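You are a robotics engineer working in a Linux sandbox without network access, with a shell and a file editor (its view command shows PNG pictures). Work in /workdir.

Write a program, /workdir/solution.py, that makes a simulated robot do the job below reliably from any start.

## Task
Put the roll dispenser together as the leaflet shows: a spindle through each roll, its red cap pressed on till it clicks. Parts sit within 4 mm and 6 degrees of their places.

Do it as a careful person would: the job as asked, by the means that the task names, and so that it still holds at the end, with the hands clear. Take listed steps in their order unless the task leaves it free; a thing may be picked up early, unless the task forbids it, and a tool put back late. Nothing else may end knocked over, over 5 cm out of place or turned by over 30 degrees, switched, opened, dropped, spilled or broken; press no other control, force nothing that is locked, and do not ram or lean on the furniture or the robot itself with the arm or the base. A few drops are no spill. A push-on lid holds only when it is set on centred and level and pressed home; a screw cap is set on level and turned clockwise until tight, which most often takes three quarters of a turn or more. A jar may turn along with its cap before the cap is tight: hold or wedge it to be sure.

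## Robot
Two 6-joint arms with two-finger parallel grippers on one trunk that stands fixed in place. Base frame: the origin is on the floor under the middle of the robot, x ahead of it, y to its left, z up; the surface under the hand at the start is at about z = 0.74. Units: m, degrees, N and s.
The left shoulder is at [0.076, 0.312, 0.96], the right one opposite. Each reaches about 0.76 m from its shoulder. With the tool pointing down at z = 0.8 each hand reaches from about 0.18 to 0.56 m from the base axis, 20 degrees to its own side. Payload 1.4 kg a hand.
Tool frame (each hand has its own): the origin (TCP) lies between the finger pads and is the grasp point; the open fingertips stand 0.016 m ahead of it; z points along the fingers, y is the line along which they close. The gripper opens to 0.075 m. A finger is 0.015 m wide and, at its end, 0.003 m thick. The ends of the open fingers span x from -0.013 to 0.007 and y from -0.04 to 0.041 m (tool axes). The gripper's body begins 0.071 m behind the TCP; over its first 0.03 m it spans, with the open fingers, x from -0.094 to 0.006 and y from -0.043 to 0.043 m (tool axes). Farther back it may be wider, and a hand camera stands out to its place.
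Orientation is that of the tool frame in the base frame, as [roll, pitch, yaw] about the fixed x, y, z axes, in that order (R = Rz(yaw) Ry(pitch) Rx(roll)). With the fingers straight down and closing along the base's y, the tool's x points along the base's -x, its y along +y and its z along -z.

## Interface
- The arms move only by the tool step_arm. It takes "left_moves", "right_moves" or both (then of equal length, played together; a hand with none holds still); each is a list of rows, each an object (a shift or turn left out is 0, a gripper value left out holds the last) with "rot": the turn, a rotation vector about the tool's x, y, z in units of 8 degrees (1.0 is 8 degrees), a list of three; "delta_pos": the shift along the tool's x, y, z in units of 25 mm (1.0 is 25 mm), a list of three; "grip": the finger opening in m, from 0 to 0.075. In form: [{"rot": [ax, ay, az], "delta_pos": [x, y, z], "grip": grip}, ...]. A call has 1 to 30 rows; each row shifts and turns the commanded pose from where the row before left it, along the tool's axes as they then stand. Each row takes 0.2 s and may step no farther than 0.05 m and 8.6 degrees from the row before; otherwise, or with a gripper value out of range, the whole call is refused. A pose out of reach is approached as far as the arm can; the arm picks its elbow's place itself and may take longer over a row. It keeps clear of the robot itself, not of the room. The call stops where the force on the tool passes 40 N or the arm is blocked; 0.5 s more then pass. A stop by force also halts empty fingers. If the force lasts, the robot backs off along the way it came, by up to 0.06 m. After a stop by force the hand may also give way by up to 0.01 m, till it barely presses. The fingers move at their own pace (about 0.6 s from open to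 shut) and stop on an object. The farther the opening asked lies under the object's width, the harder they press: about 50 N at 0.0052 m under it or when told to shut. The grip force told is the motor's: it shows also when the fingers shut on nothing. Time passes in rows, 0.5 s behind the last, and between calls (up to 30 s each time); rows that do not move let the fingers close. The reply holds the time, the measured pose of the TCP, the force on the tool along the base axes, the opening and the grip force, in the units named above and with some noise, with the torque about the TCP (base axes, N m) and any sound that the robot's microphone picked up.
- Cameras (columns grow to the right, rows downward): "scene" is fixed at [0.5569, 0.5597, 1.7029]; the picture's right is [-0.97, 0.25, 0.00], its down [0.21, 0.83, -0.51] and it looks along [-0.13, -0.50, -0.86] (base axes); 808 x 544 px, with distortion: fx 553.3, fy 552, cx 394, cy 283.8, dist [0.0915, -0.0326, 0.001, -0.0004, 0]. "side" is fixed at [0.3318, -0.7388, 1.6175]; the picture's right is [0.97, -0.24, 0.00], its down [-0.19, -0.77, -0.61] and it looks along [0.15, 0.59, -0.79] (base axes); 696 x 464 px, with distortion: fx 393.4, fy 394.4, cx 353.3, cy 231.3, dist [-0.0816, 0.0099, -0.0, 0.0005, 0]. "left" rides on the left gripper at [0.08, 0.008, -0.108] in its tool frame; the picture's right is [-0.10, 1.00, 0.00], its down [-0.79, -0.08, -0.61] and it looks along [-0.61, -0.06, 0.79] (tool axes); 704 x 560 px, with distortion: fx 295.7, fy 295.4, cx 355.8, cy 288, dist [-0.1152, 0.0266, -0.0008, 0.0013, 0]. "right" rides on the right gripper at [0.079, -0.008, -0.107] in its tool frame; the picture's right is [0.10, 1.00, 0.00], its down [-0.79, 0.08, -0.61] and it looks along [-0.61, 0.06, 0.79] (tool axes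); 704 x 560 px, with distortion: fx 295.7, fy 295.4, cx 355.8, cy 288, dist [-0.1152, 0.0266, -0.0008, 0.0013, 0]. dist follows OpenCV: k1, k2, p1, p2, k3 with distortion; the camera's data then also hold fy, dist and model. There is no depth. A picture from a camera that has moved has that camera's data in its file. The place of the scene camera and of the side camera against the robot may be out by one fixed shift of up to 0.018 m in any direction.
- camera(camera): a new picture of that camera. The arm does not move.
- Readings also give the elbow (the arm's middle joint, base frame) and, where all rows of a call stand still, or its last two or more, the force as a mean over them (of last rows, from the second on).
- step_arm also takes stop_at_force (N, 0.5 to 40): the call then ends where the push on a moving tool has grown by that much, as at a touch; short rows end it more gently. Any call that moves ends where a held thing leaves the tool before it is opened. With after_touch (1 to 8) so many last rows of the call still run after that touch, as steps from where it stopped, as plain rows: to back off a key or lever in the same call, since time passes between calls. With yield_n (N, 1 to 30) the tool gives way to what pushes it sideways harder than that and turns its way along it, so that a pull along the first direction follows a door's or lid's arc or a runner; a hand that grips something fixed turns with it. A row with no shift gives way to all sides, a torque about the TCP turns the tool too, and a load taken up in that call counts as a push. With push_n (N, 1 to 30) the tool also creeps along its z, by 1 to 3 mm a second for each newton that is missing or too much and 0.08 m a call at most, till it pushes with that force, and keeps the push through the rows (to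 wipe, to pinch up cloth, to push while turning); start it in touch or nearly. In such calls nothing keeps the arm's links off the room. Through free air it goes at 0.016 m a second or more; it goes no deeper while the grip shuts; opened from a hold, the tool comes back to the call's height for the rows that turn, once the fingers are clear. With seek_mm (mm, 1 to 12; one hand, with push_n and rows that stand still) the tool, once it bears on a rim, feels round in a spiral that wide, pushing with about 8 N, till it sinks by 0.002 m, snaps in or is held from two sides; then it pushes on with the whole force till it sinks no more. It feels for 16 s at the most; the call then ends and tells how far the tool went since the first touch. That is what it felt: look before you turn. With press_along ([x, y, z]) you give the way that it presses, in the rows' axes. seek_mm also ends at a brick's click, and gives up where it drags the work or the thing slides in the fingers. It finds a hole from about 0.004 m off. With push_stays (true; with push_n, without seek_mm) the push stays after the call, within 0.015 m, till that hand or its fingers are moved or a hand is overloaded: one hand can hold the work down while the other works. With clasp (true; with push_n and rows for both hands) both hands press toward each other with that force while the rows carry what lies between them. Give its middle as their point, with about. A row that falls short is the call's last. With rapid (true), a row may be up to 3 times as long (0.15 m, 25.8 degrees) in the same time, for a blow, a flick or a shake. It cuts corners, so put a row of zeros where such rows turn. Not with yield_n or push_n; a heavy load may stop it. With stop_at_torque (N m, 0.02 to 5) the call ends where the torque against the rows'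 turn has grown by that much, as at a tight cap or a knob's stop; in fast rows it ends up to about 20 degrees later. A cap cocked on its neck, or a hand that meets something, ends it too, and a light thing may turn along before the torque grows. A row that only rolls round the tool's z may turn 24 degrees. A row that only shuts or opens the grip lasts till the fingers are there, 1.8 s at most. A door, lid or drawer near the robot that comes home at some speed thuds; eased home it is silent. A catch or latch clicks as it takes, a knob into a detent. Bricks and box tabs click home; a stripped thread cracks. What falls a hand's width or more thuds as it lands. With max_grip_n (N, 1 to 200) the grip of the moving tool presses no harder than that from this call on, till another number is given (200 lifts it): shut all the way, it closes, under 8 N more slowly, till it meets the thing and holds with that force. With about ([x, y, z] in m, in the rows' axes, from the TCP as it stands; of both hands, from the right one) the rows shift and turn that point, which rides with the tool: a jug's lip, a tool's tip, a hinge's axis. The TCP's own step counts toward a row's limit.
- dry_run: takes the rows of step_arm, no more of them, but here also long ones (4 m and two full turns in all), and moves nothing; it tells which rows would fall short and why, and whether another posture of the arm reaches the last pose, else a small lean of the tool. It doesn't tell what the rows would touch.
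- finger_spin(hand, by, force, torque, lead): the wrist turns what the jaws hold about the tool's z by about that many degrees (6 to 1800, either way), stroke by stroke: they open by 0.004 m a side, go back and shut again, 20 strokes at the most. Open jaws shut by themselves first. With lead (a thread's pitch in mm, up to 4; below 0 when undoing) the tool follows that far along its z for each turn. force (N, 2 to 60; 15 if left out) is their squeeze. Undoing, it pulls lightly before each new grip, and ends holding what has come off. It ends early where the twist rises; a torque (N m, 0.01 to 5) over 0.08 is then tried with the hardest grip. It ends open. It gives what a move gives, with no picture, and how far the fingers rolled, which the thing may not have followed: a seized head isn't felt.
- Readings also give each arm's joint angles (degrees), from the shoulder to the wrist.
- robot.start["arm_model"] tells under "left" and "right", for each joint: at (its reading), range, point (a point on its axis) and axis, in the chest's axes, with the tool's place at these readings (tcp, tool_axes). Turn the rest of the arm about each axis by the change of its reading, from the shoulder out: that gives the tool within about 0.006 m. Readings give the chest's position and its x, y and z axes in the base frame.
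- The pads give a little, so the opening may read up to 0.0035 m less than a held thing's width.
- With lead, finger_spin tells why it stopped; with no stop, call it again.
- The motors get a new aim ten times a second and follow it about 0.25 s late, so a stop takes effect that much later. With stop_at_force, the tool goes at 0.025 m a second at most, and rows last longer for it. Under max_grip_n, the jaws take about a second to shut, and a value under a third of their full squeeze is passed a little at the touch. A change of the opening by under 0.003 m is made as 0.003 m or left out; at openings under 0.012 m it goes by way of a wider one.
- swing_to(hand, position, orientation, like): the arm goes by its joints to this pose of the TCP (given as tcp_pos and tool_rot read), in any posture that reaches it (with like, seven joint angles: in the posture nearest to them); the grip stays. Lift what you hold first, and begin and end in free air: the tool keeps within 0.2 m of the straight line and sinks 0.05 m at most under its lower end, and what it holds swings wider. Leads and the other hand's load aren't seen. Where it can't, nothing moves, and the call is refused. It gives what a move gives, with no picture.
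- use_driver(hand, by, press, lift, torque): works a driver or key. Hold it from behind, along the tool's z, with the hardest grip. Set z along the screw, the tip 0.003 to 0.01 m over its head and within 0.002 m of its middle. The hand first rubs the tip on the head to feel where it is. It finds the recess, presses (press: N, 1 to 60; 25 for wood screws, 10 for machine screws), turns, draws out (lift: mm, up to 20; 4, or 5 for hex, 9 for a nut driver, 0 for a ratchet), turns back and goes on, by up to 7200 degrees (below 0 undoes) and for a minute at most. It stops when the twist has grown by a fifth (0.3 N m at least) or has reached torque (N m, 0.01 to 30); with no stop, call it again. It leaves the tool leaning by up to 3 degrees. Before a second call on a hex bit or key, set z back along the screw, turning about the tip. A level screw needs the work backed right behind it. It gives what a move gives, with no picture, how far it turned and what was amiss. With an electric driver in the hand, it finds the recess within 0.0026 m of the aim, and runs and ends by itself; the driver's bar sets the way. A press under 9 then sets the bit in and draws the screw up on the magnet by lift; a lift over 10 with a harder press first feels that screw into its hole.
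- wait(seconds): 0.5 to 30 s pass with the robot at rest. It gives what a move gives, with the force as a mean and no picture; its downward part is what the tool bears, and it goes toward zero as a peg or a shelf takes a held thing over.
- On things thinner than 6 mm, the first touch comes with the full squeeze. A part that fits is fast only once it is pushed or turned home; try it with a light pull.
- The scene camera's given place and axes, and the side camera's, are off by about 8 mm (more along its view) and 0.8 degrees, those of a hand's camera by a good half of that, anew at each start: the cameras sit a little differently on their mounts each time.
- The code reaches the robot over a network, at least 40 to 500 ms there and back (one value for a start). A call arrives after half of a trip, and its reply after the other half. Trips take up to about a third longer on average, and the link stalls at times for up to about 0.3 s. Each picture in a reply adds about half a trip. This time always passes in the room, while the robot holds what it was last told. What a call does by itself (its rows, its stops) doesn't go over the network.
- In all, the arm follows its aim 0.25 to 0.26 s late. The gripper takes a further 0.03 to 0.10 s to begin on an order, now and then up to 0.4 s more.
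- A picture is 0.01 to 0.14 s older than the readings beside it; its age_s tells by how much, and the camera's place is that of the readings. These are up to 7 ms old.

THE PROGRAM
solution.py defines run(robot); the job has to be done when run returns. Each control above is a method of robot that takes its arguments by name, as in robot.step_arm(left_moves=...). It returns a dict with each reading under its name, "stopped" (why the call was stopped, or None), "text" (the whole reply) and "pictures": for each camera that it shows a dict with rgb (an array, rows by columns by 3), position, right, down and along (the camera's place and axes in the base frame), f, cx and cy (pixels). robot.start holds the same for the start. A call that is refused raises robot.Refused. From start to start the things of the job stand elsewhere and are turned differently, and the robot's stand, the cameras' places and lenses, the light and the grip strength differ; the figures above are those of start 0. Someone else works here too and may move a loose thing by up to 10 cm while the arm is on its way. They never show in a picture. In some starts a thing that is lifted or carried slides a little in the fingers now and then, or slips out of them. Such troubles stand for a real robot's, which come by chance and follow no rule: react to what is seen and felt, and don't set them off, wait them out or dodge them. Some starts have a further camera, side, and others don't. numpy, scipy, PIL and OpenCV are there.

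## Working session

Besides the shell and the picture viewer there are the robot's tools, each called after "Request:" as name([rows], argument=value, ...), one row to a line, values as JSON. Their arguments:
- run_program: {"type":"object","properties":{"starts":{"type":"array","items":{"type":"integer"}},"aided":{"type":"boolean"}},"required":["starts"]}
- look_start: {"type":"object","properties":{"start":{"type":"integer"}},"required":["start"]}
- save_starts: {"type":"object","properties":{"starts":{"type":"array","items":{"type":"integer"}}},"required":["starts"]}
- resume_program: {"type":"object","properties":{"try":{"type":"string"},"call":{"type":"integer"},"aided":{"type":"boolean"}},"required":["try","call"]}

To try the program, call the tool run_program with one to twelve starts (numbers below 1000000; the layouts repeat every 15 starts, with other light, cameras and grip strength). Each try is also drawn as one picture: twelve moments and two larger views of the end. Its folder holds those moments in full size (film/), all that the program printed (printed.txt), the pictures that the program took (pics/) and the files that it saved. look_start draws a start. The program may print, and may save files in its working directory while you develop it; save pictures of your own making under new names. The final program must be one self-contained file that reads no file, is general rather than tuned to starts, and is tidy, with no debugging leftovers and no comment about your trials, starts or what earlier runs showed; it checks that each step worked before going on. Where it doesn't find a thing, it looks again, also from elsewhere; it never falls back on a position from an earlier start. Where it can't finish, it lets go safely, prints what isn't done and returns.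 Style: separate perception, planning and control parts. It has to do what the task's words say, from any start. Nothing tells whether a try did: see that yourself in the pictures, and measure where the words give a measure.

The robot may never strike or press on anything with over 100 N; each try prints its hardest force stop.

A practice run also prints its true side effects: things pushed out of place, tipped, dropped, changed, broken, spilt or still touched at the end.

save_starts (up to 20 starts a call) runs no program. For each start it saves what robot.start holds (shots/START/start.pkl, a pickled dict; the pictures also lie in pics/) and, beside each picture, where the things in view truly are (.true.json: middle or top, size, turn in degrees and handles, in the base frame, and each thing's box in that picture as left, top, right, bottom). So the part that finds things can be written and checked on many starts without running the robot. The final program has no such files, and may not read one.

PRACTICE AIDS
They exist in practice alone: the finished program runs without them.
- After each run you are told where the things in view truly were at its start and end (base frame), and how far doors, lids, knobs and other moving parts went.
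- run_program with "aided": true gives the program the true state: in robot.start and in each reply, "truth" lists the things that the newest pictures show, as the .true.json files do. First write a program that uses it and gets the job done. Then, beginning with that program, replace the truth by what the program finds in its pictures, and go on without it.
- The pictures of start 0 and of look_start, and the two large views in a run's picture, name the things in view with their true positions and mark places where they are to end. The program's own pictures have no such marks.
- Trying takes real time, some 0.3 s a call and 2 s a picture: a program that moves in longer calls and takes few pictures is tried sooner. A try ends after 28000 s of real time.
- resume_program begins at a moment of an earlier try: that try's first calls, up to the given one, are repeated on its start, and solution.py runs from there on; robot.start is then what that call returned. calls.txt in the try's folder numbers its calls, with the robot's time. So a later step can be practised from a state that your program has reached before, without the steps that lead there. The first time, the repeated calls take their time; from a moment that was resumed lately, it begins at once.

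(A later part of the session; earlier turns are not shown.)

```bash
cd /workdir; cat src/j_hands.py
```

```text
# ======================================================================================
# Control: looking, taking and laying down
# ======================================================================================
PARKING = {hand: pose((0.27, 0.42 * SIDE[hand], 0.97), TOOL_DOWN) for hand in HANDS}
SURVEY = [(hand, pose((x, y * SIDE[hand], z), tool_turn(*np.multiply(angles, (SIDE[hand], 1, SIDE[hand])) * DEG)))
          for hand in ('right', 'left')
          for x, y, z, *angles in ((0.36, 0.36, 0.95, 0, 10, 0), (0.40, 0.12, 0.93, -25, 20, 50))]
COMB_POINTS = np.array([(x, y) for y in (-0.52, -0.3, -0.1, 0.1, 0.3, 0.52) for x in (0.34, 0.52)])


class Handler:
    """The skills that all steps of the job share."""

    def __init__(self, robot):
        self.robot, self.belief = robot, Belief()
        self.eyes, self.arms = Eyes(self.belief), Arms(robot, self.belief)
        self.fixed_cameras = [name for name in FIXED_CAMERAS if name in robot.start['pictures']]
        self.comb_tilts = itertools.cycle((20, 40, 10, 30, 48))

    # ---- moving ----
    def go(self, hand, tool, opening=None, beside_other=False):
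        """Brings a hand to a pose; the other one makes way unless they are to work together."""
        belief, arms, other = self.belief, self.arms, OTHER[hand]
        if arms.miss(hand, tool) < 0.015 and (opening is None or abs(opening - belief.opening[hand]) < 3 * MM):
            return arms.settle(hand, tool, points=TOOL_POINTS)
        if not beside_other and norm(belief.pose(other)[:2, 3] - tool[:2, 3]) < 0.33:
            self.park(other)
        way = arms.way_to(hand, tool, opening)
        if way is None and not beside_other:
            self.park(other)
            way = arms.way_to(hand, tool, opening)
        if way is None:
            raise Trouble(f'the {hand} hand has no clear way')
        try:
            return arms.travel(hand, way, opening)
        except Crowded:
            if beside_other or arms.miss(other, PARKING[other]) < 0.03:
                raise
            self.park(other)
            return self.go(hand, tool, opening, beside_other=True)

    def park(self, hand):
        """Takes an empty hand out of the way; where the other arm hems it in, that one goes first."""
        try:
            if self.retire(hand):
                return
        except Crowded:
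            self.part_hands()
        self.retire(OTHER[hand])
        if not self.retire(hand):
            self.arms.travel(hand, [self.arms.joints_for(hand, PARKING[hand])], speed=0.08)

    def retire(self, hand):
        """Returns whether the hand had no need to go to its parking place, or a clear way there."""
        if self.arms.miss(hand, PARKING[hand]) < 0.03 or self.belief.load(hand):
            return True
        way = self.arms.way_to(hand, PARKING[hand])
        if way:
            self.arms.travel(hand, way)
        return bool(way)

    def part_hands(self):
        for hand in self.free_hands():
            for tool in plan_parting(self.belief, hand)[:3]:
                with contextlib.suppress(Crowded):
                    self.arms.line(hand, tool)
                    break

    def back_off(self, hand, distance=HOVER):
        """Draws the fingers back as far as the joints allow, or else upward."""
        tool = self.belief.pose(hand)
        ways = [[backed(tool, along), shifted(backed(tool, along), EZ * up)]
                for along, up in ((distance, 0), (0.03, distance - 0.03), (0.0, distance), (0.03, 0))]
        rooms = [min(self.belief.joints_for(hand, way)[1].min(), 0) for way in ways]
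        self.arms.line(hand, *ways[np.argmax(rooms)], ease=True)

    # ---- looking ----
    def look(self, camera, wanted=()):
        """Returns the things seen. A hand may still be coming to rest, so its picture is retaken if it doesn't fit."""
        seen = self.glance(camera, wanted, camera in HANDS)
        if seen is None:
            self.arms.rest(2)
            seen = self.glance(camera, wanted, False)
        return seen

    def glance(self, camera, wanted, choosy):
        picture = self.robot.camera(camera=camera)['pictures'][camera]
        return self.eyes.see(camera, picture, self.arms.reading(camera) if camera in HANDS else None, wanted, choosy)

    def look_from_afar(self):
        for hand in HANDS:
            self.park(hand)
        return set().union(*map(self.look, self.fixed_cameras))

    def free_hands(self):
        return [hand for hand in HANDS if not self.belief.load(hand)]

    def look_at(self, targets, rays, wanted=(), distances=(0.2, 0.26, 0.32)):
        """Looks at some points with a free hand's camera, along one of the rays."""
        view = plan_view(self.belief, self.free_hands(), np.array(targets), rays, distances)
        if view is None:
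            return set()
        self.go(*view, OPEN)
        return self.look(view[0], wanted)

    def look_over(self, point, wanted=(), tilts=(15, 35), distances=(0.26, 0.32)):
        """Looks down on the table round a point."""
        targets = np.r_[point[:2], TABLE] + np.vstack([np.zeros(3), lattice((-0.1, 0.1), (-0.1, 0.1), [0])])
        return self.look_at(targets, downward(np.arange(8) * np.pi / 4, tilts), wanted, distances)

    def survey(self, wanted=None):
        """Looks over the table with each free hand, which also shows how its joints' readings are off."""
        for hand, tool in SURVEY:
            if hand in self.free_hands() and not (wanted and self.belief.knows(wanted)):
                if self.belief.joints_for(hand, tool)[1] > 0 and Space(self.belief, hand).hand_gaps(tool, OPEN) > 0.02:
                    self.go(hand, tool, OPEN)
                    self.look(hand)

    def comb(self, name):
        """Looks over one part of the table after another till it sees the thing, each time at another slant."""
        belief = self.belief
        for point in COMB_POINTS[inside_table(belief, COMB_POINTS) > 0]:
            if not belief.knows(name):
                self.look_over(point, [name], [next(self.comb_tilts)])

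    def find(self, name):
        """Looks for a thing that isn't where it was believed to be, from one place after another."""
        belief = self.belief
        if (self.look_for_fallen if name in belief.fallen else self.look_for_moved)(name):
            return
        belief.forget(name)
        self.look_from_afar()
        self.survey(name)
        self.comb(name)
        if not belief.knows(name):
            belief.let_fall(name)
            raise Trouble(f'the {name} is nowhere to be seen')

    def look_for_moved(self, name):
        """Returns whether it saw the thing; a part on the frame counts as there till its place shows empty."""
        belief = self.belief
        if any(name in self.look(camera, [name]) for camera in self.fixed_cameras):
            return True
        place = belief.pose(name)[:3, 3] if belief.knows(name) else belief.lost_at.get(name)
        return place is not None and name in self.look_over(place, [name]) or belief.parent.get(name) == 'frame'

    def look_for_fallen(self, name):
        """The same for a part that may lie anyhow: the far cameras only tell where to take a near look."""
        belief = self.belief
        belief.forget(name)
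        self.look_from_afar()
        belief.forget(name)
        seen_at, fell_at = belief.lost_at[name], belief.fallen[name]
        for place, tilts in ((seen_at, (0, 15)), (fell_at, (25,)), (seen_at, (35, 50))):
            belief.lost_at[name] = place
            if name in self.look_over(place, [name], tilts, (0.33, 0.38)):
                return True
        return False

    def confirm(self, hand, name):
        """Returns whether a near look shows a thing, and else finds it; a loose cap or bar may then be upset."""
        if name in self.look(hand, [name]):
            return True
        if name in TIPPING and self.belief.parent.get(name) is None:
            self.belief.let_fall(name)
        self.find(name)
        return False

    def need(self, *names):
        for name in names:
            if not self.belief.knows(name):
                self.find(name)

    def tell_mouth(self, name):
        """Looks at a loose cap's ends till it is plain which one is open."""
        belief = self.belief
        for tilts in ((50, 60), (35, 45), (55, 65)):
            if name not in lying_about(belief, CAPS) or belief.mouth_votes[name] >= 0.6:
                return
            cap = belief.pose(name)
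            azimuths = heading(cap) + np.array([-20, 0, 20, 160, 180, 200]) * DEG
            self.look_at([cap[:3, 3]], downward(azimuths, tilts), [name])
        belief.mouth_votes[name] = max(belief.mouth_votes[name], 0.6 * belief.knows(name))

    # ---- taking ----
    def approach(self, name, plan):
        """Hovers over a thing till the plan, given the last one, agrees with what the hand's camera shows."""
        belief, choice, looked, doubted = self.belief, None, None, False
        for _ in range(7):
            self.tell_mouth(name)
            self.need(name, 'frame')
            choice = plan(choice)
            if choice is None:
                return None
            tool = pick_station(belief, name).places[choice.picks[0], 0] @ choice.grasp
            if looked == choice.hand and self.arms.miss(choice.hand, backed(tool, HOVER)) < 0.012:
                return choice.hand, tool
            self.go(choice.hand, backed(tool, HOVER), pick_station(belief, name).opening)
            looked = choice.hand
            if doubted:
                self.look(choice.hand, [name])
            else:
                doubted = not self.confirm(choice.hand, name)
        raise Trouble(f'the {name} does not stay where it is seen')

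    def take(self, name, hands, grasps, targets, choose=choose_grasp):
        """Grips a thing in a way that suits the stations that it goes to; returns the hand, or None if none does."""
        belief = self.belief

        def plan(last):
            stations = [pick_station(belief, name), *targets()]
            kept = last and keep_grasp(belief, last.hand, last.grasp, stations)
            return kept or choose(belief, hands, grasps, stations)
        ready = self.approach(name, plan)
        if ready is None:
            return None
        hand, tool = ready
        self.close_in(hand, tool, name)
        return hand

    def close_in(self, hand, tool, name):
        """Goes down onto a thing and shuts the fingers on it; where a finger lands on it, it looks and aims anew."""
        belief, arms, hold = self.belief, self.arms, HOLDS[name]
        place, opening, down = belief.pose(name)[:3, 3], belief.opening[hand], self.descend(hand, tool)
        if not down and name in self.look(hand, [name]) and norm(belief.pose(name)[:3, 3] - place) < 0.012:
            down = self.descend(hand, shifted(tool, belief.pose(name)[:3, 3] - place))
        if down and -4 * MM < arms.grip(hand, 0.0, hold.force) - hold.width < 3 * MM:
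            return
        self.let_go(hand, opening)
        raise Trouble(f'the {hand} hand did not get hold of the {name}')

    def descend(self, hand, tool):
        """Returns whether the open fingers got down to the pose freely; if not, it draws them back a little."""
        arms, near = self.arms, backed(tool, 0.03)
        arms.line(hand, near, speed=0.07)
        arms.settle(hand, near, 3 * MM)
        arms.line(hand, tool, speed=0.06)
        if arms.miss(hand, tool) < 7 * MM:
            arms.settle(hand, tool)
            if arms.thrust(hand) < 15:
                return True
        arms.line(hand, near, ease=True)
        return False

    def lift(self, hand, name, height=0.06):
        self.belief.grasped(name, hand)
        tool = self.belief.pose(hand)
        if self.belief.joints_for(hand, shifted(tool, EZ * height))[1] > 0:
            self.arms.line(hand, shifted(tool, EZ * 0.02), shifted(tool, EZ * height), speed=0.07)
        else:
            self.arms.line(hand, shifted(backed(tool, 0.01), EZ * 0.01), backed(tool, height), speed=0.07)

    def fetch(self, name, targets):
        """Takes a thing up for fitting; one that lies awkwardly is first laid down elsewhere."""
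        for _ in range(3):
            hand = self.take(name, *FITTING[name], targets)
            if hand:
                self.lift(hand, name)
                return hand
            self.shift(name, [self.belief.pose('frame')], targets())
        raise Trouble(f'no grasp fits the {name}')

    def shift(self, name, sites, targets=()):
        """Lays a thing down properly at a free spot that is clear of the frame's work at the sites."""
        belief = self.belief
        if is_upset(belief, name):
            if self.carry(name, TIPPING[name].grasps, lambda: tipping_station(belief, name), TIPPING[name].press):
                return
        if not self.carry(name, SHIFTING[name], lambda: spot_station(belief, name, sites, targets)):
            self.hook(name)

    def carry(self, name, grasps, station, press=0.002):
        """Takes a thing to one of the station's spots; returns whether a grasp allowed for that."""
        spots = station()
        hand = self.take(name, HANDS, grasps, lambda: [spots], any_grasp)
        if hand:
            self.lift(hand, name)
            self.lay_down(hand, station(), press)
        return bool(hand)

    def hook(self, name):
        """Draws a thing that no grasp reaches nearer with the shut fingers."""
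        for step in range(3):
            plan = plan_hook(self.belief, name)
            if plan is None:
                raise Trouble(f'the {name} is out of reach')
            hand, first, last = plan
            if step and self.arms.miss(hand, backed(first, HOVER)) < 0.012:
                break
            self.go(hand, backed(first, HOVER), OPEN)
            self.look(hand, [name])
        self.go(hand, backed(first, HOVER), OPEN)
        self.arms.grip(hand, 0.0)
        self.arms.line(hand, backed(first, 0.03), first, speed=0.05)
        self.arms.settle(hand, first)
        self.arms.line(hand, last, speed=0.04)
        self.arms.line(hand, shifted(last, (first - last)[:3, 3] * 0.1))
        self.back_off(hand)
        self.belief.forget(name)
        self.find(name)

    # ---- laying down ----
    def route(self, hand, station):
        """The station's row of poses that suits the way in which the hand holds its load."""
        name = self.belief.load(hand)
        choice = keep_grasp(self.belief, hand, upright_grasp(self.belief.local[name]), [station])
        if choice is None:
            raise Trouble(f'the {name} cannot be brought there as it is held')
        return station.places[choice.picks[0]]

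    def tool_for(self, hand, place):
        """The tool's pose that brings its load to a place."""
        return place @ upright_grasp(self.belief.local[self.belief.load(hand)])

    def lay_down(self, hand, spots, press=0.002):
        belief, name = self.belief, self.belief.load(hand)
        spot, above = self.route(hand, spots)
        self.go(hand, self.tool_for(hand, above))
        self.look(hand)
        self.arms.line(hand, self.tool_for(hand, shifted(spot, EZ * 0.012)))
        self.arms.line(hand, self.tool_for(hand, shifted(spot, EZ * -press)), speed=0.04)
        belief.laid_down(name)
        self.let_go(hand, spots.opening)
        self.confirm(hand, name)

    def let_go(self, hand, opening):
        self.arms.grip(hand, opening)
        self.back_off(hand)
```

```bash
cd /workdir; cat src/g_plan.py; grep -n "table_top" src/*.py; ls runs | tail -3; ls runs/044*
```

```text
# ======================================================================================
# Planning: clearance and ways through the air
# ======================================================================================
FAR, ARMS_APART = 0.03, 0.11
HAND_BALLS = ((-0.044, 0, -0.08), (0.06, 0, -0.11))


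@functools.lru_cache(maxsize=None)
def hand_skin():
    """Points on the shut hand, the way that each goes as it opens, and the margin that each keeps."""
    shape = gripper_shape(20)
    fine, coarse = shape.skin(5 * MM), shape.skin(16 * MM)
    points = np.vstack([fine[fine[:, 2] > -0.025], coarse[coarse[:, 2] <= -0.025]])
    points = np.vstack([points[shape.distance(points) > -1 * MM], WRIST_IN_TOOL])
    way = np.outer(np.sign(points[:, 1]) * (points[:, 2] > -0.06), EY / 2)
    return points - 0.02 * way, way, np.r_[0.007 * ramp(-points[:-1, 2], 0.0, 0.07), 0.055]


@functools.lru_cache(maxsize=None)
def thing_skin(shape):
    return shape.skin(0.016 if min(shape.high - shape.low) > 0.05 else 0.01)


class Space:
    """The table, the known things and the other arm at each of the given postures, as obstacles for one hand."""

    def __init__(self, belief, hand, skip=(), postures=()):
        self.belief, self.hand, other = belief, hand, OTHER[hand]
        solids = [(belief.shapes[name], belief.pose(name), 0.015 if name == 'leaflet' else 0.0)
                  for name in belief.known() if name not in skip and belief.parent[name] != hand]
        solids.append((mount_shape(), np.eye(4), 0.0))
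        solids += [(belief.gripper(other), belief.tool_at(other, q), 0.008) for q in postures]
        self.arm = np.reshape([belief.balls(other, q) for q in postures], (-1, 3))
        self.hands = np.reshape([apply(belief.tool_at(other, q), HAND_BALLS) for q in postures], (-1, 3))
        self.solids = [(shape, inverse(T), margin) for shape, T, margin in solids]
        boxes = np.array([apply(T, lattice(*zip(s.low - margin, s.high + margin))) for s, T, margin in solids])
        self.lows, self.highs = boxes.min(1), boxes.max(1)

    def gaps(self, poses, points, margins=0.0, table=1.0, far=FAR):
        """For each pose, how far its points stay from everything (far at most); table scales the height."""
        poses = np.reshape(poses, (-1, 4, 4))
        world = poses[:, :3, :3] @ points.T + poses[:, :3, 3:]
        margins = np.broadcast_to(margins, len(points))
        gaps = np.minimum((world[:, 2] - TABLE - margins).min(1) * table, far)
        low, high = world - margins - far, world + margins + far
        overlap = (low.min((0, 2)) < self.highs) & (high.max((0, 2)) > self.lows)
        for k in np.flatnonzero(overlap.all(1)):
            shape, back, margin = self.solids[k]
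            near = ((low < self.highs[k, :, None]) & (high > self.lows[k, :, None])).all(1) & (gaps[:, None] > 0)
            which, point = np.nonzero(near)
            if len(which):
                distances = shape.distance(apply(back, world[which, :, point]))
                np.minimum.at(gaps, which, distances - margins[point] - margin)
        for centre in self.arm:
            if norm(np.clip(centre, low.min((0, 2)), high.max((0, 2))) - centre) < ARM_RADIUS:
                gaps = np.minimum(gaps, (norm(world - centre[:, None], axis=1) - margins).min(1) - ARM_RADIUS - 0.01)
        return gaps

    def hand_gaps(self, tools, opening, table=1.0, far=FAR):
        points, way, margins = hand_skin()
        return self.gaps(tools, points + opening * way, margins, table, far)

    def moving_gaps(self, joints, opening):
        """The same at these joint angles, for the hand, what it holds, and its arm against the other one."""
        belief, load = self.belief, self.belief.load(self.hand)
        tools = np.array([belief.tool_at(self.hand, q) for q in joints])
        gaps = self.hand_gaps(tools, opening)
        if load:
            gaps = np.minimum(gaps, self.gaps(tools @ belief.local[load], thing_skin(belief.shapes[load])))
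        return np.minimum(gaps, self.arm_gaps(joints))

    def arm_gaps(self, joints):
        """How far the arm and its hand stay from the other ones, beyond what the robot keeps by itself."""
        belief, hand = self.belief, self.hand
        own = np.array([[*belief.balls(hand, q), *apply(belief.tool_at(hand, q), HAND_BALLS)] for q in joints])
        apart = norm(own[:, :, None] - np.vstack([self.arm, self.hands]), axis=3).min((1, 2), initial=1.0)
        return apart - ARMS_APART


def joint_line(a, b, step=4 * DEG):
    return np.linspace(a, b, int(np.abs((b - a) * (1.3, 1.3, 1, 1, 1, 0.7)).max() / step) + 2)[1:]


def plan_way(belief, hand, goal, opening):
    """Joint angles to go through toward the goal, over the things; None if there is no clear way."""
    space, start = Space(belief, hand, postures=[belief.joints(OTHER[hand])]), belief.joints(hand)

    def raised(q, angle):
        q = q + np.array([0, -1.2, 0.2, 1, 0, 0]) * angle * DEG
        q[3] = min(q[3], JOINT_HIGH[3] - 3 * DEG + belief.local[f'joints {hand}'][3])
        return q
    ends, best = space.moving_gaps([start, goal], opening), (-np.inf, None)
    if ends[1] < min(ends[0], 0):
        return None
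    for up, down in sorted(itertools.product((0, 3, 6, 10, 16, 26), repeat=2), key=sum):
        corners = [start] + [raised(q, angle) for q, angle in ((start, up), (goal, down)) if angle] + [goal]
        way = np.vstack([joint_line(a, b) for a, b in zip(corners, corners[1:])])
        steps = np.arange(len(way))
        needed = np.minimum(np.minimum(ends[0] + 2 * MM * steps, ends[1] + 2 * MM * steps[::-1]) - 3 * MM, 0.025)
        found = space.moving_gaps(way, opening)
        if (found >= needed).all():
            return corners[1:]
        if (found >= np.minimum(needed, 0.008)).all() and (found - needed).min() > best[0]:
            best = (found - needed).min(), corners[1:]
    return best[1]


def plan_parting(belief, hand):
    """Poses a short straight way off that take a hand clear of the other arm, the best first."""
    space = Space(belief, hand, postures=[belief.joints(OTHER[hand])])
    ways = [unit(way) for way in lattice((-1, 0, 1), (-1, 0, 1), (0, 1)) if way.any()]
    tools = np.array([shifted(belief.pose(hand), way * 0.06) for way in ways])
    joints, room = belief.joints_for(hand, tools)
    gains = space.arm_gaps(joints) - space.arm_gaps([belief.joints(hand)])
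    good = (room > 0) & (gains > 0.02) & (space.hand_gaps(tools, belief.opening[hand]) > 0.015)
    return tools[good][np.argsort(-gains[good])]


def plan_view(belief, hands, targets, rays, distances, postures=()):
    """A hand and a pose of its tool from which its camera sees the targets, the first along one of the rays."""
    rolls = np.array([turn(EZ * roll * DEG) for roll in range(0, 360, 20)])
    aims = np.array([facing(unit((u, v, 1))).T for u, v in ((0, -0.5), (0, -0.25), (0.5, -0.45), (-0.5, -0.45))])
    turns = np.array([facing(ray) for ray in rays])[:, None, None] @ rolls[:, None] @ aims
    turns = turns.reshape(len(rays), -1, 3, 3)
    cameras = np.tile(np.eye(4), (len(distances), *turns.shape[:2], 1, 1))
    cameras[..., :3, :3] = turns
    cameras[..., :3, 3] = targets[0] - np.multiply.outer(distances, rays)[:, :, None]
    cameras = cameras.reshape(-1, 4, 4)
    points = (targets - cameras[:, None, :3, 3]) @ cameras[:, :3, :3]
    u, v = np.abs(points[..., 0] / points[..., 2]), points[..., 1] / points[..., 2]
    hidden = (points[..., 2] < 0.05) | (u > 1.05) | (v < -0.9) | (v > np.maximum(u - 0.5, -0.2))
    entries = []
    for hand in hands:
        tools = cameras @ inverse(belief.local[f'camera {hand}'])
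        q, room = belief.joints_for(hand, tools)
        costs = 6 * hidden.mean(1) + 2 * ramp(room, 12 * DEG, 2 * DEG) + 0.5 * norm(q - belief.joints(hand), axis=1)
        space = Space(belief, hand, postures=postures)
        for k in [k for k in np.argsort(costs) if room[k] > 2 * DEG][:600]:
            if space.moving_gaps([q[k]], OPEN)[0] > 0.025:
                entries.append((costs[k], hand, tools[k]))
                break
    return min(entries, key=lambda entry: entry[0])[1:] if entries else None


def facing(ray):
    """A rotation that turns z into the ray."""
    side = unit(np.cross(ray, EX if abs(ray[0]) < 0.8 else EY))
    return np.c_[side, np.cross(ray, side), ray]


def downward(azimuths, tilts):
    """Rays that slant down by these tilts from the vertical, toward these azimuths."""
    return np.array([turn(EZ * azimuth) @ turn(EY * -tilt * DEG) @ -EZ for azimuth in azimuths for tilt in tilts])


# ======================================================================================
# Planning: grasps
# ======================================================================================
def grasp_pose(along, pitch, flip, depth):
    """The tool in the frame of a long thing that it takes from above; the pitch leans it toward +x."""
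    R = turn(EY * pitch) @ turn(EZ * np.pi * flip) @ TOOL_DOWN
    return pose(EX * along - R[:, 2] * depth, R)


def backed(tool, distance):
    """The tool drawn back along its fingers."""
    return tool @ pose(EZ * -distance)


HOVER = 0.065
# One end of a transfer: its choices, each a row of poses of the thing (the first is where the fingers
# close or open), what each choice costs, the fingers' opening, and what may be touched.
Station = namedtuple('Station', 'places costs opening skip')
Grasps = namedtuple('Grasps', 'poses costs')
Choice = namedtuple('Choice', 'cost hand grasp picks')


def tools_at(station, grasps):
    """Tool poses by grasp, choice and step; the last two steps lead away along the fingers."""
    tools = station.places @ np.reshape(grasps, (-1, 1, 1, 4, 4))
    return np.concatenate([tools, backed(tools[:, :, :1], 0.03), backed(tools[:, :, :1], HOVER)], 2)


def reach_costs(belief, hand, tools, leeway):
    """What speaks against each row of poses: joints near their limits, and above all a stretched arm."""
    q, room = belief.joints_for(hand, tools)
    room, bend = room.min(-1) + leeway * 2.5 * DEG, q[..., 2].min(-1) - ELBOW_KINK
    costs = 2 * ramp(room, 10 * DEG, 2 * DEG) ** 2 + 3 * ramp(bend, 38 * DEG, 14 * DEG) ** 2
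    return np.where(room > 2 * DEG, costs, np.inf)


def cheapest(space, station, tools, costs, limit, leeway):
    """The cost and number of the station's best choice, with its clearance counted in."""
    best, order = (np.inf, None), np.argsort(costs)
    for batch in np.split(order, range(6, len(order), 6)):
        batch = batch[costs[batch] < min(limit, best[0] - 0.5)]
        if not len(batch):
            break
        gaps = space.hand_gaps(tools[batch, 0], station.opening, 2.5, 0.008) + leeway * 2 * MM
        for k, gap in sorted(zip(batch, gaps), key=lambda entry: costs[entry[0]] + narrowness(entry[1])):
            if costs[k] + narrowness(gap) < min(limit, best[0]):
                gap = min(gap, space.hand_gaps(tools[k, 1:], station.opening, 2.5, 0.008).min() + leeway * 2 * MM)
                best = min(best, (costs[k] + narrowness(gap), k), key=lambda entry: entry[0])
    return best


def narrowness(gap):
    return 3 * ramp(gap, 6.5 * MM, 1.5 * MM) ** 2 if gap > 1.5 * MM else np.inf


def choose_grasp(belief, hands, grasps, stations, leeway=False, enough=8):
    """The hand, the grasp and the choice at each station that cost the least together, or None.

    With leeway, the margins that a first plan keeps may be used up.
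    """
    entries, best = [], Choice(np.inf, None, None, None)
    tools = [tools_at(station, grasps.poses) for station in stations]
    for hand in hands:
        costs = [station.costs + reach_costs(belief, hand, T, leeway) for station, T in zip(stations, tools)]
        spaces = [Space(belief, hand, station.skip) for station in stations]
        bounds = grasps.costs + sum(c.min(1) for c in costs)
        entries += [(bounds[g], g, hand, costs, spaces) for g in np.flatnonzero(np.isfinite(bounds))]
    for total, g, hand, costs, spaces in sorted(entries, key=lambda entry: entry[0])[:80]:
        enough -= best.hand is not None
        if total >= best.cost - 0.1 or enough < 0:
            break
        picks = []
        for station, T, c, space in zip(stations, tools, costs, spaces):
            if total < best.cost:
                total -= c[g].min()
                cost, k = cheapest(space, station, T[g], c[g], best.cost - total, leeway)
                total, picks = total + cost, picks + [k]
        if total < best.cost:
            best = Choice(total, hand, grasps.poses[g], picks)
    return best if best.hand else None


def any_grasp(belief, hands, grasps, stations):
    """The same, with leeway where there is no grasp without it."""
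    return choose_grasp(belief, hands, grasps, stations) or choose_grasp(belief, hands, grasps, stations, leeway=True)


def one_grasp(grasp):
    return Grasps(grasp[None], np.zeros(1))


def keep_grasp(belief, hand, grasp, stations):
    return choose_grasp(belief, [hand], one_grasp(grasp), stations, leeway=True)


def grasps_of(alongs, pitches, depth, along_unit=30):
    """All grasps at these places (mm) and pitches (degrees); those in the middle and upright cost least."""
    table = lattice(alongs, pitches, (0, 1))
    poses = np.array([grasp_pose(along * MM, pitch * DEG, flip, depth) for along, pitch, flip in table])
    return Grasps(poses, (table[:, 0] / along_unit) ** 2 + (table[:, 1] / 30) ** 2)


def usual_grasps(grasps):
    """The cheapest grasp of each orientation."""
    poses = grasps.poses[np.argsort(grasps.costs)]
    return poses[np.sort(np.unique(poses[:, :3, :3].round(3) + 0.0, axis=0, return_index=True)[1])]


def round_station(rows, costs, opening, skip, most_lean, lifts=(0,)):
    """Any of these rows of poses, with the hand leaning sideways by up to so many degrees, if need be a little high."""
    table = lattice(range(len(rows)), np.linspace(-1, 1, 2 * (most_lean // 6) + 1) * most_lean, lifts)
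    places = [shifted(np.array(rows[int(k)]) @ spun(EX * lean * DEG), EZ * lift * MM) for k, lean, lift in table]
    extra = 2 * (table[:, 1] / max(most_lean, 1)) ** 2 + (table[:, 2] / 4) ** 2
    return Station(np.array(places), np.array(costs)[table[:, 0].astype(int)] + extra, opening, skip)


def upright_grasp(local):
    """The tool as seen from the round thing in it, rolled about the thing's axis till it stands above."""
    grasp = inverse(local)
    return spun(EX * -np.arctan2(grasp[1, 2], -grasp[2, 2])) @ grasp
src/d_belief.py:56:        self.table_top, self.mouth_votes, self.fallen = None, dict.fromkeys(CAPS, 0.0), {}
src/f_eyes.py:179:            belief.table_top = sweep.low, sweep.high
src/h_work.py:145:    low, high = belief.table_top
044_start1218
044_start1219
044_start1220
runs/044_start1209:
calls.txt
film
film.png
pics
printed.txt
solution.py

runs/044_start1210:
calls.txt
film
film.png
pics
printed.txt
solution.py

runs/044_start1211:
calls.txt
film
film.png
pics
printed.txt
solution.py

runs/044_start1212:
calls.txt
film
film.png
pics
printed.txt
solution.py

runs/044_start1213:
calls.txt
film
film.png
pics
printed.txt
solution.py

runs/044_start1214:
calls.txt
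film
film.png
pics
printed.txt
solution.py

runs/044_start1215:
calls.txt
film
film.png
pics
printed.txt
solution.py

runs/044_start1216:
calls.txt
film
film.png
pics
printed.txt
solution.py

runs/044_start1217:
calls.txt
film
film.png
pics
printed.txt
solution.py

runs/044_start1218:
calls.txt
film
film.png
pics
printed.txt
solution.py

runs/044_start1219:
calls.txt
film
film.png
pics
printed.txt
solution.py

runs/044_start1220:
calls.txt
film
film.png
pics
printed.txt
solution.py
```

```bash
cd /workdir; cat runs/044_start1219/printed.txt; cut -c1-150 runs/044_start1219/calls.txt | sed -n 1,60p; sed -n 150,215p src/f_eyes.py; cat src/x_dev.py
```

```text
Setback: index 14 is out of bounds for axis 0 with size 14
Setback: index 14 is out of bounds for axis 0 with size 14
Setback: index 14 is out of bounds for axis 0 with size 14
Setback: index 14 is out of bounds for axis 0 with size 14
Setback: index 14 is out of bounds for axis 0 with size 14
Setback: index 14 is out of bounds for axis 0 with size 14
Not done: setting up the frame, laying in the green roll, laying in the white roll, laying in the brown roll, fitting spindle 1, fitting spindle 2, fitting spindle 3, fitting cap 1, fitting cap 2, fitting cap 3, fitting the guide bar
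1 10.3 s step_arm
2 12.0 s step_arm
3 12.2 s camera
4 13.5 s camera
5 15.6 s step_arm
6 15.8 s camera
7 18.9 s step_arm
8 19.0 s camera
9 21.1 s step_arm
10 21.3 s camera
11 25.0 s step_arm
12 27.1 s step_arm
13 27.3 s camera
14 30.9 s step_arm
15 31.1 s camera
16 32.5 s camera
17 43.2 s step_arm
18 43.4 s camera
19 45.7 s step_arm
20 47.0 s step_arm
21 48.9 s step_arm
22 50.6 s step_arm
23 51.6 s step_arm
24 52.7 s step_arm
25 57.1 s step_arm
26 58.3 s step_arm
27 59.4 s step_arm
28 60.5 s step_arm
29 61.6 s step_arm
30 62.7 s step_arm
31 63.8 s step_arm
32 64.9 s step_arm
33 66.0 s step_arm
34 67.1 s step_arm
35 68.0 s step_arm
36 69.7 s step_arm
37 72.8 s step_arm
38 73.0 s camera
39 74.3 s camera
40 75.2 s camera
41 76.5 s camera
42 79.2 s step_arm
43 79.3 s camera
44 85.8 s step_arm
45 86.7 s step_arm
46 88.7 s step_arm
47 89.0 s camera
48 90.2 s camera
49 91.0 s camera
50 92.2 s camera
51 94.9 s step_arm
52 95.0 s camera
53 101.4 s step_arm
54 102.3 s step_arm
55 104.2 s step_arm
56 104.3 s camera
57 105.6 s camera
58 106.6 s camera
59 108.0 s camera
60 110.8 s step_arm
            belief.restore(before)
            if choosy:
                return None
            self.realign(name, view)
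            rival = self.follow_all(view, camera, wanted)
            steady, more = len(rival.unmoved) - len(findings.unmoved), len(rival.seen) - len(findings.seen)
            if self.is_astray(findings) or steady >= 2 or steady >= 0 and more >= 2:
                findings = rival
        if self.is_astray(findings):
            belief.restore(before)
            return set()
        belief.restore(findings.outcome)
        seen, amiss = findings[:2]
        loads = {*ROLLS, 'bar'}.intersection(belief.children(name)) - seen
        spindles = {thing for thing in belief.children('frame') if thing in SPINDLES
                    and (thing in amiss or thing in seen and belief.local[thing][0, 3] > SPINDLE_HOME + 5 * MM)}
        for thing in loads | spindles:
            if self.follow_slid(thing, view, camera):
                seen.add(thing)
        self.note_absences(view, camera, seen)
        if belief.known() and min(self.doubt(thing, camera) for thing in belief.known()) > 0.015:
            return seen
        sweep = Sweep(view, belief.pose(camera))
        for thing in THINGS:
            sought = thing not in belief.parent or thing in amiss and belief.parent[thing] in (None, 'rest')
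            anyhow = name in HANDS and thing in belief.fallen and thing not in CAPS
            if sought and (self.hunt if anyhow else self.search)(thing, sweep, camera):
                seen.add(thing)
        if name == 'scene':
            belief.table_top = sweep.low, sweep.high
        belief.forget_doubles()
        seen.intersection_update(belief.known())
        if 'frame' in seen and not belief.children('frame'):
            self.tell_front(view, camera)
        for cap in seen.intersection(CAPS, belief.children(None)):
            self.tell_ends(cap, view, camera)
        return seen

    def place_camera(self, name, picture, tool):
        belief, camera = self.belief, f'camera {name}'
        axes = np.c_[picture['right'], picture['down'], picture['along']]
        given = pose(picture['position'], Rotation.from_matrix(axes).as_matrix())
        if name not in HANDS:
            if not belief.knows(camera):
                belief.put(camera, None, given, spread(10, 0.8))
        elif name in self.given_mount:
            belief.set_reading(name, given @ inverse(self.given_mount[name]))
        else:
            self.given_mount[name] = inverse(tool) @ given
            belief.put(camera, name, self.given_mount[name], spread(4.5, 0.4))

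    def calibrate(self, hand, view):
        belief, camera = self.belief, f'camera {hand}'
        sighting = Fitter(view, FingerEdges(belief.opening[hand])).fit(*belief.expected(hand, camera), spread(0.3, 0.3))
        if sighting and sighting.matched > 0.7:
            belief.learn(hand, camera, sighting)
            self.calibrated.add(hand)

    def cover_robot(self, view, camera):
        belief = self.belief
        to_camera = inverse(belief.pose(camera))
        for corners in mount_shape().corners:
            view.cover(apply(to_camera, lattice(*np.linspace(corners.min(0), corners.max(0), 8).T)))
        for hand in HANDS:
            own = camera == f'camera {hand}'
            for corners in belief.gripper(hand).corners[:-1 if own else None]:
import pickle, time, os, traceback
np.set_printoptions(precision=1, suppress=True, linewidth=200)
TW = np.array([MM]*3+[DEG]*3)
KIND={'dispenser frame':['frame'],'spindle rest':['rest'],'food bag refill':['green roll'],'cling film refill':['white roll'],'baking paper refill':['brown roll'],'guide bar':['bar'],'spindle':list(SPINDLES),'end cap':list(CAPS)}
TRACE = open('trace.txt', 'w')
def say(*a):
    print(*a, file=TRACE, flush=True)
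class Recorder:
    def __init__(self, robot):
        self.robot, self.start, self.Refused, self.calls = robot, robot.start, robot.Refused, 0
        self.file = open('log.pkl', 'wb'); pickle.dump(('start', {}, robot.start), self.file); self.truth = robot.start.get('truth')
    def __getattr__(self, name):
        def call(**kw):
            r = getattr(self.robot, name)(**kw); self.calls += 1
            pickle.dump((name, kw, r), self.file); self.file.flush()
            if name == 'camera': self.truth = r.get('truth')
            return r
        return call
def short(n): return n.replace('spindle ', 's').replace(' roll', '').replace('ap ', '')
def compare(B, TR, names=THINGS):
    out = []
    for n in names:
        if not B.knows(n): out.append(short(n)+':-'); continue
        T = B.pose(n); c = [t for t in TR or [] if n in KIND.get(t['name'], []) and 'centre' in t]
        if not c: out.append('%s:(%d,%d,%d/%d)' % (short(n), *(T[:3, 3]/MM).round(), round(heading(T)/DEG))); continue
        t = min(c, key=lambda t: norm(t['centre'][:2]-T[:2, 3])); yaw = t['yaw']-(90 if n in SPINDLES+CAPS else 0)
        d = (apply(T, (0, 0, .029 if n == 'frame' else .012 if n == 'rest' else 0))-t['centre'])/MM
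        out.append('%s:%d,%d,%d/%d' % (short(n), *d.round(), round(wrap(heading(T)/DEG-yaw, 180 if n in ROLLS+('bar', 'rest') else 360))))
    return ' '.join(out)
def stack():
    return [f.name for f in traceback.extract_stack() if f.filename.endswith('solution.py') or f.filename == '<string>']
class DevArms(Arms):
    drop = None   # rows of carrying left till the load is let fall
    def play(self, aims, grips=None, **options):
        try:
            hand = next(iter(aims)); load = self.belief.load(hand)
            if self.drop is not None and load and load != 'frame' and len(aims) == 1 and not grips and not norm(self.push[hand].force):
                own = aims[hand]
                if self.drop >= len(own): self.drop -= len(own)
                else:
                    k = self.drop; self.drop = None
                    if k > 27: super().play({hand: own[:k - 5]}); own = own[k - 5:]; k = 5
                    rows = self.rows(hand, own[:k + 2]); rows[k]['grip'] = min(OPEN, self.belief.opening[hand] + 0.016)
                    self.take(self.robot.step_arm(**{hand + '_moves': rows})); self.aim[hand] = self.belief.read_joints[hand]
                    self.take(self.robot.wait(seconds=0.5))
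                    say('DROP', load, 'at', (self.belief.pose(load)[:3, 3] / MM).round())
                    self.belief.opening[hand] = 0.0
                    self.check_loads()
            return super().play(aims, grips, **options)
        finally:
            r, B = self.reply, self.belief
            for h in aims:
                load = B.load(h); rel = ''
                if load and load != 'frame' and B.knows('frame'):
                    T = B.relative(load, 'frame')[0]
                    if norm(T[:3, 3]) < 0.32:
                        rel = 'on frame %s %s' % (apply(T, (-.133, 0, 0) if load in SPINDLES else (-.09, 0, 0) if load not in CAPS else (0, 0, 0))/MM, apply(T, (.111, 0, 0))/MM if load in SPINDLES else apply(T, (.09, 0, 0))/MM if load not in CAPS else T[:3, 0]/DEG)
                say('  %d t%.0f %s %s n%d at%s F%s w%.1f lead%s push%.0f' % (self.robot.calls, r['time'], '>'.join([f.name for f in traceback.extract_stack()][-4:-1]), h[0].upper(), len(aims[h]), (B.pose(h)[:3, 3]/MM).round().astype(int), np.round(r[h+'_wrist_force']).astype(int), r[h+'_width']/MM, np.round(self.spare_lead(h)/DEG).astype(int), norm(self.push[h].force)), rel, r['stopped'] or '', r.get('heard') or '')
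class DevJob(Job):
    def __init__(self, robot):
        super().__init__(Recorder(robot))
        self.arms = DevArms(self.robot, self.belief)
        self.steps_run = 0
    def state(self):
        return ({k: v for k, v in self.belief.__dict__.items() if k != 'shapes'}, {k: v for k, v in self.eyes.__dict__.items() if k != 'belief'},
                {'aim': self.arms.aim, 'push': {h: tuple(p) for h, p in self.arms.push.items()}}, {k: v for k, v in self.__dict__.items() if k not in ('robot', 'belief', 'eyes', 'arms') and not callable(v)})
    def load(self, path):
        b, e, a, j = pickle.load(open(path, 'rb')); self.belief.__dict__.update(b); self.eyes.__dict__.update(e); self.arms.aim = a['aim']; self.__dict__.update(j)
        self.begin = lambda: None
    def glance(self, camera, wanted, choosy):
        picture = self.robot.camera(camera=camera)['pictures'][camera]
        pickle.dump(self.state()+(wanted,), open('pre%d.pkl' % self.robot.calls, 'wb'))
        before, t = set(self.belief.known()), time.process_time()
        seen = self.eyes.see(camera, picture, self.arms.reading(camera) if camera in HANDS else None, wanted, choosy)
        if seen is None: say('%d RETAKE %s %.1fs' % (self.robot.calls, camera, time.process_time()-t)); return None
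        B = self.belief; lost = [n for n in before if not B.knows(n)]
        say('%d LOOK %s by %s %.1fs' % (self.robot.calls, camera, traceback.extract_stack()[-3].name, time.process_time()-t), compare(B, self.robot.truth, [n for n in THINGS if n in seen and n != 'leaflet']),
            *(['MISSED', n] for n in wanted if n not in seen), *(['LOST', n] for n in lost))
        return seen
    def attempt(self, work, *a):
        try:
            work(*a); return True
        except Exception as trouble:
            say('TROUBLE', repr(trouble), [f.name for f in traceback.extract_tb(trouble.__traceback__)]); print('Setback', repr(trouble), 'call', self.robot.calls)
            if not isinstance(trouble, Trouble): say(traceback.format_exc())
            self.troubles = getattr(self, 'troubles', 0) + 1
            if self.troubles > MOST_TROUBLES: raise Enough(str(trouble))
            return False
def traced(name):
    def method(self, *a, **k):
        pickle.dump(self.state(), open('step%d.pkl' % self.robot.calls, 'wb'))
        say('==== %s%s after call %d t%.0f' % (name, a, self.robot.calls, self.arms.reply['time']))
        return getattr(Job, name)(self, *a, **k)
    return method
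for _name in ('look_for_fallen', 'place_frame', 'seat_roll', 'adjust', 'fit_spindle', 'fit_cap', 'fit_bar', 'inspect'):
    setattr(DevJob, _name, traced(_name))
RESUME, MOST_TROUBLES = None, 9
class Enough(Exception): pass
def run(robot):
    job = DevJob(robot)
    if RESUME: job.load(RESUME)
    try: job.run()
    except Exception: traceback.print_exc(limit=-5); say(traceback.format_exc())
    say('END', job.robot.calls, compare(job.belief, job.robot.truth))
    for n in job.belief.children('frame'): say('   ', n, job.belief.local[n][:3, 3]/MM)
```

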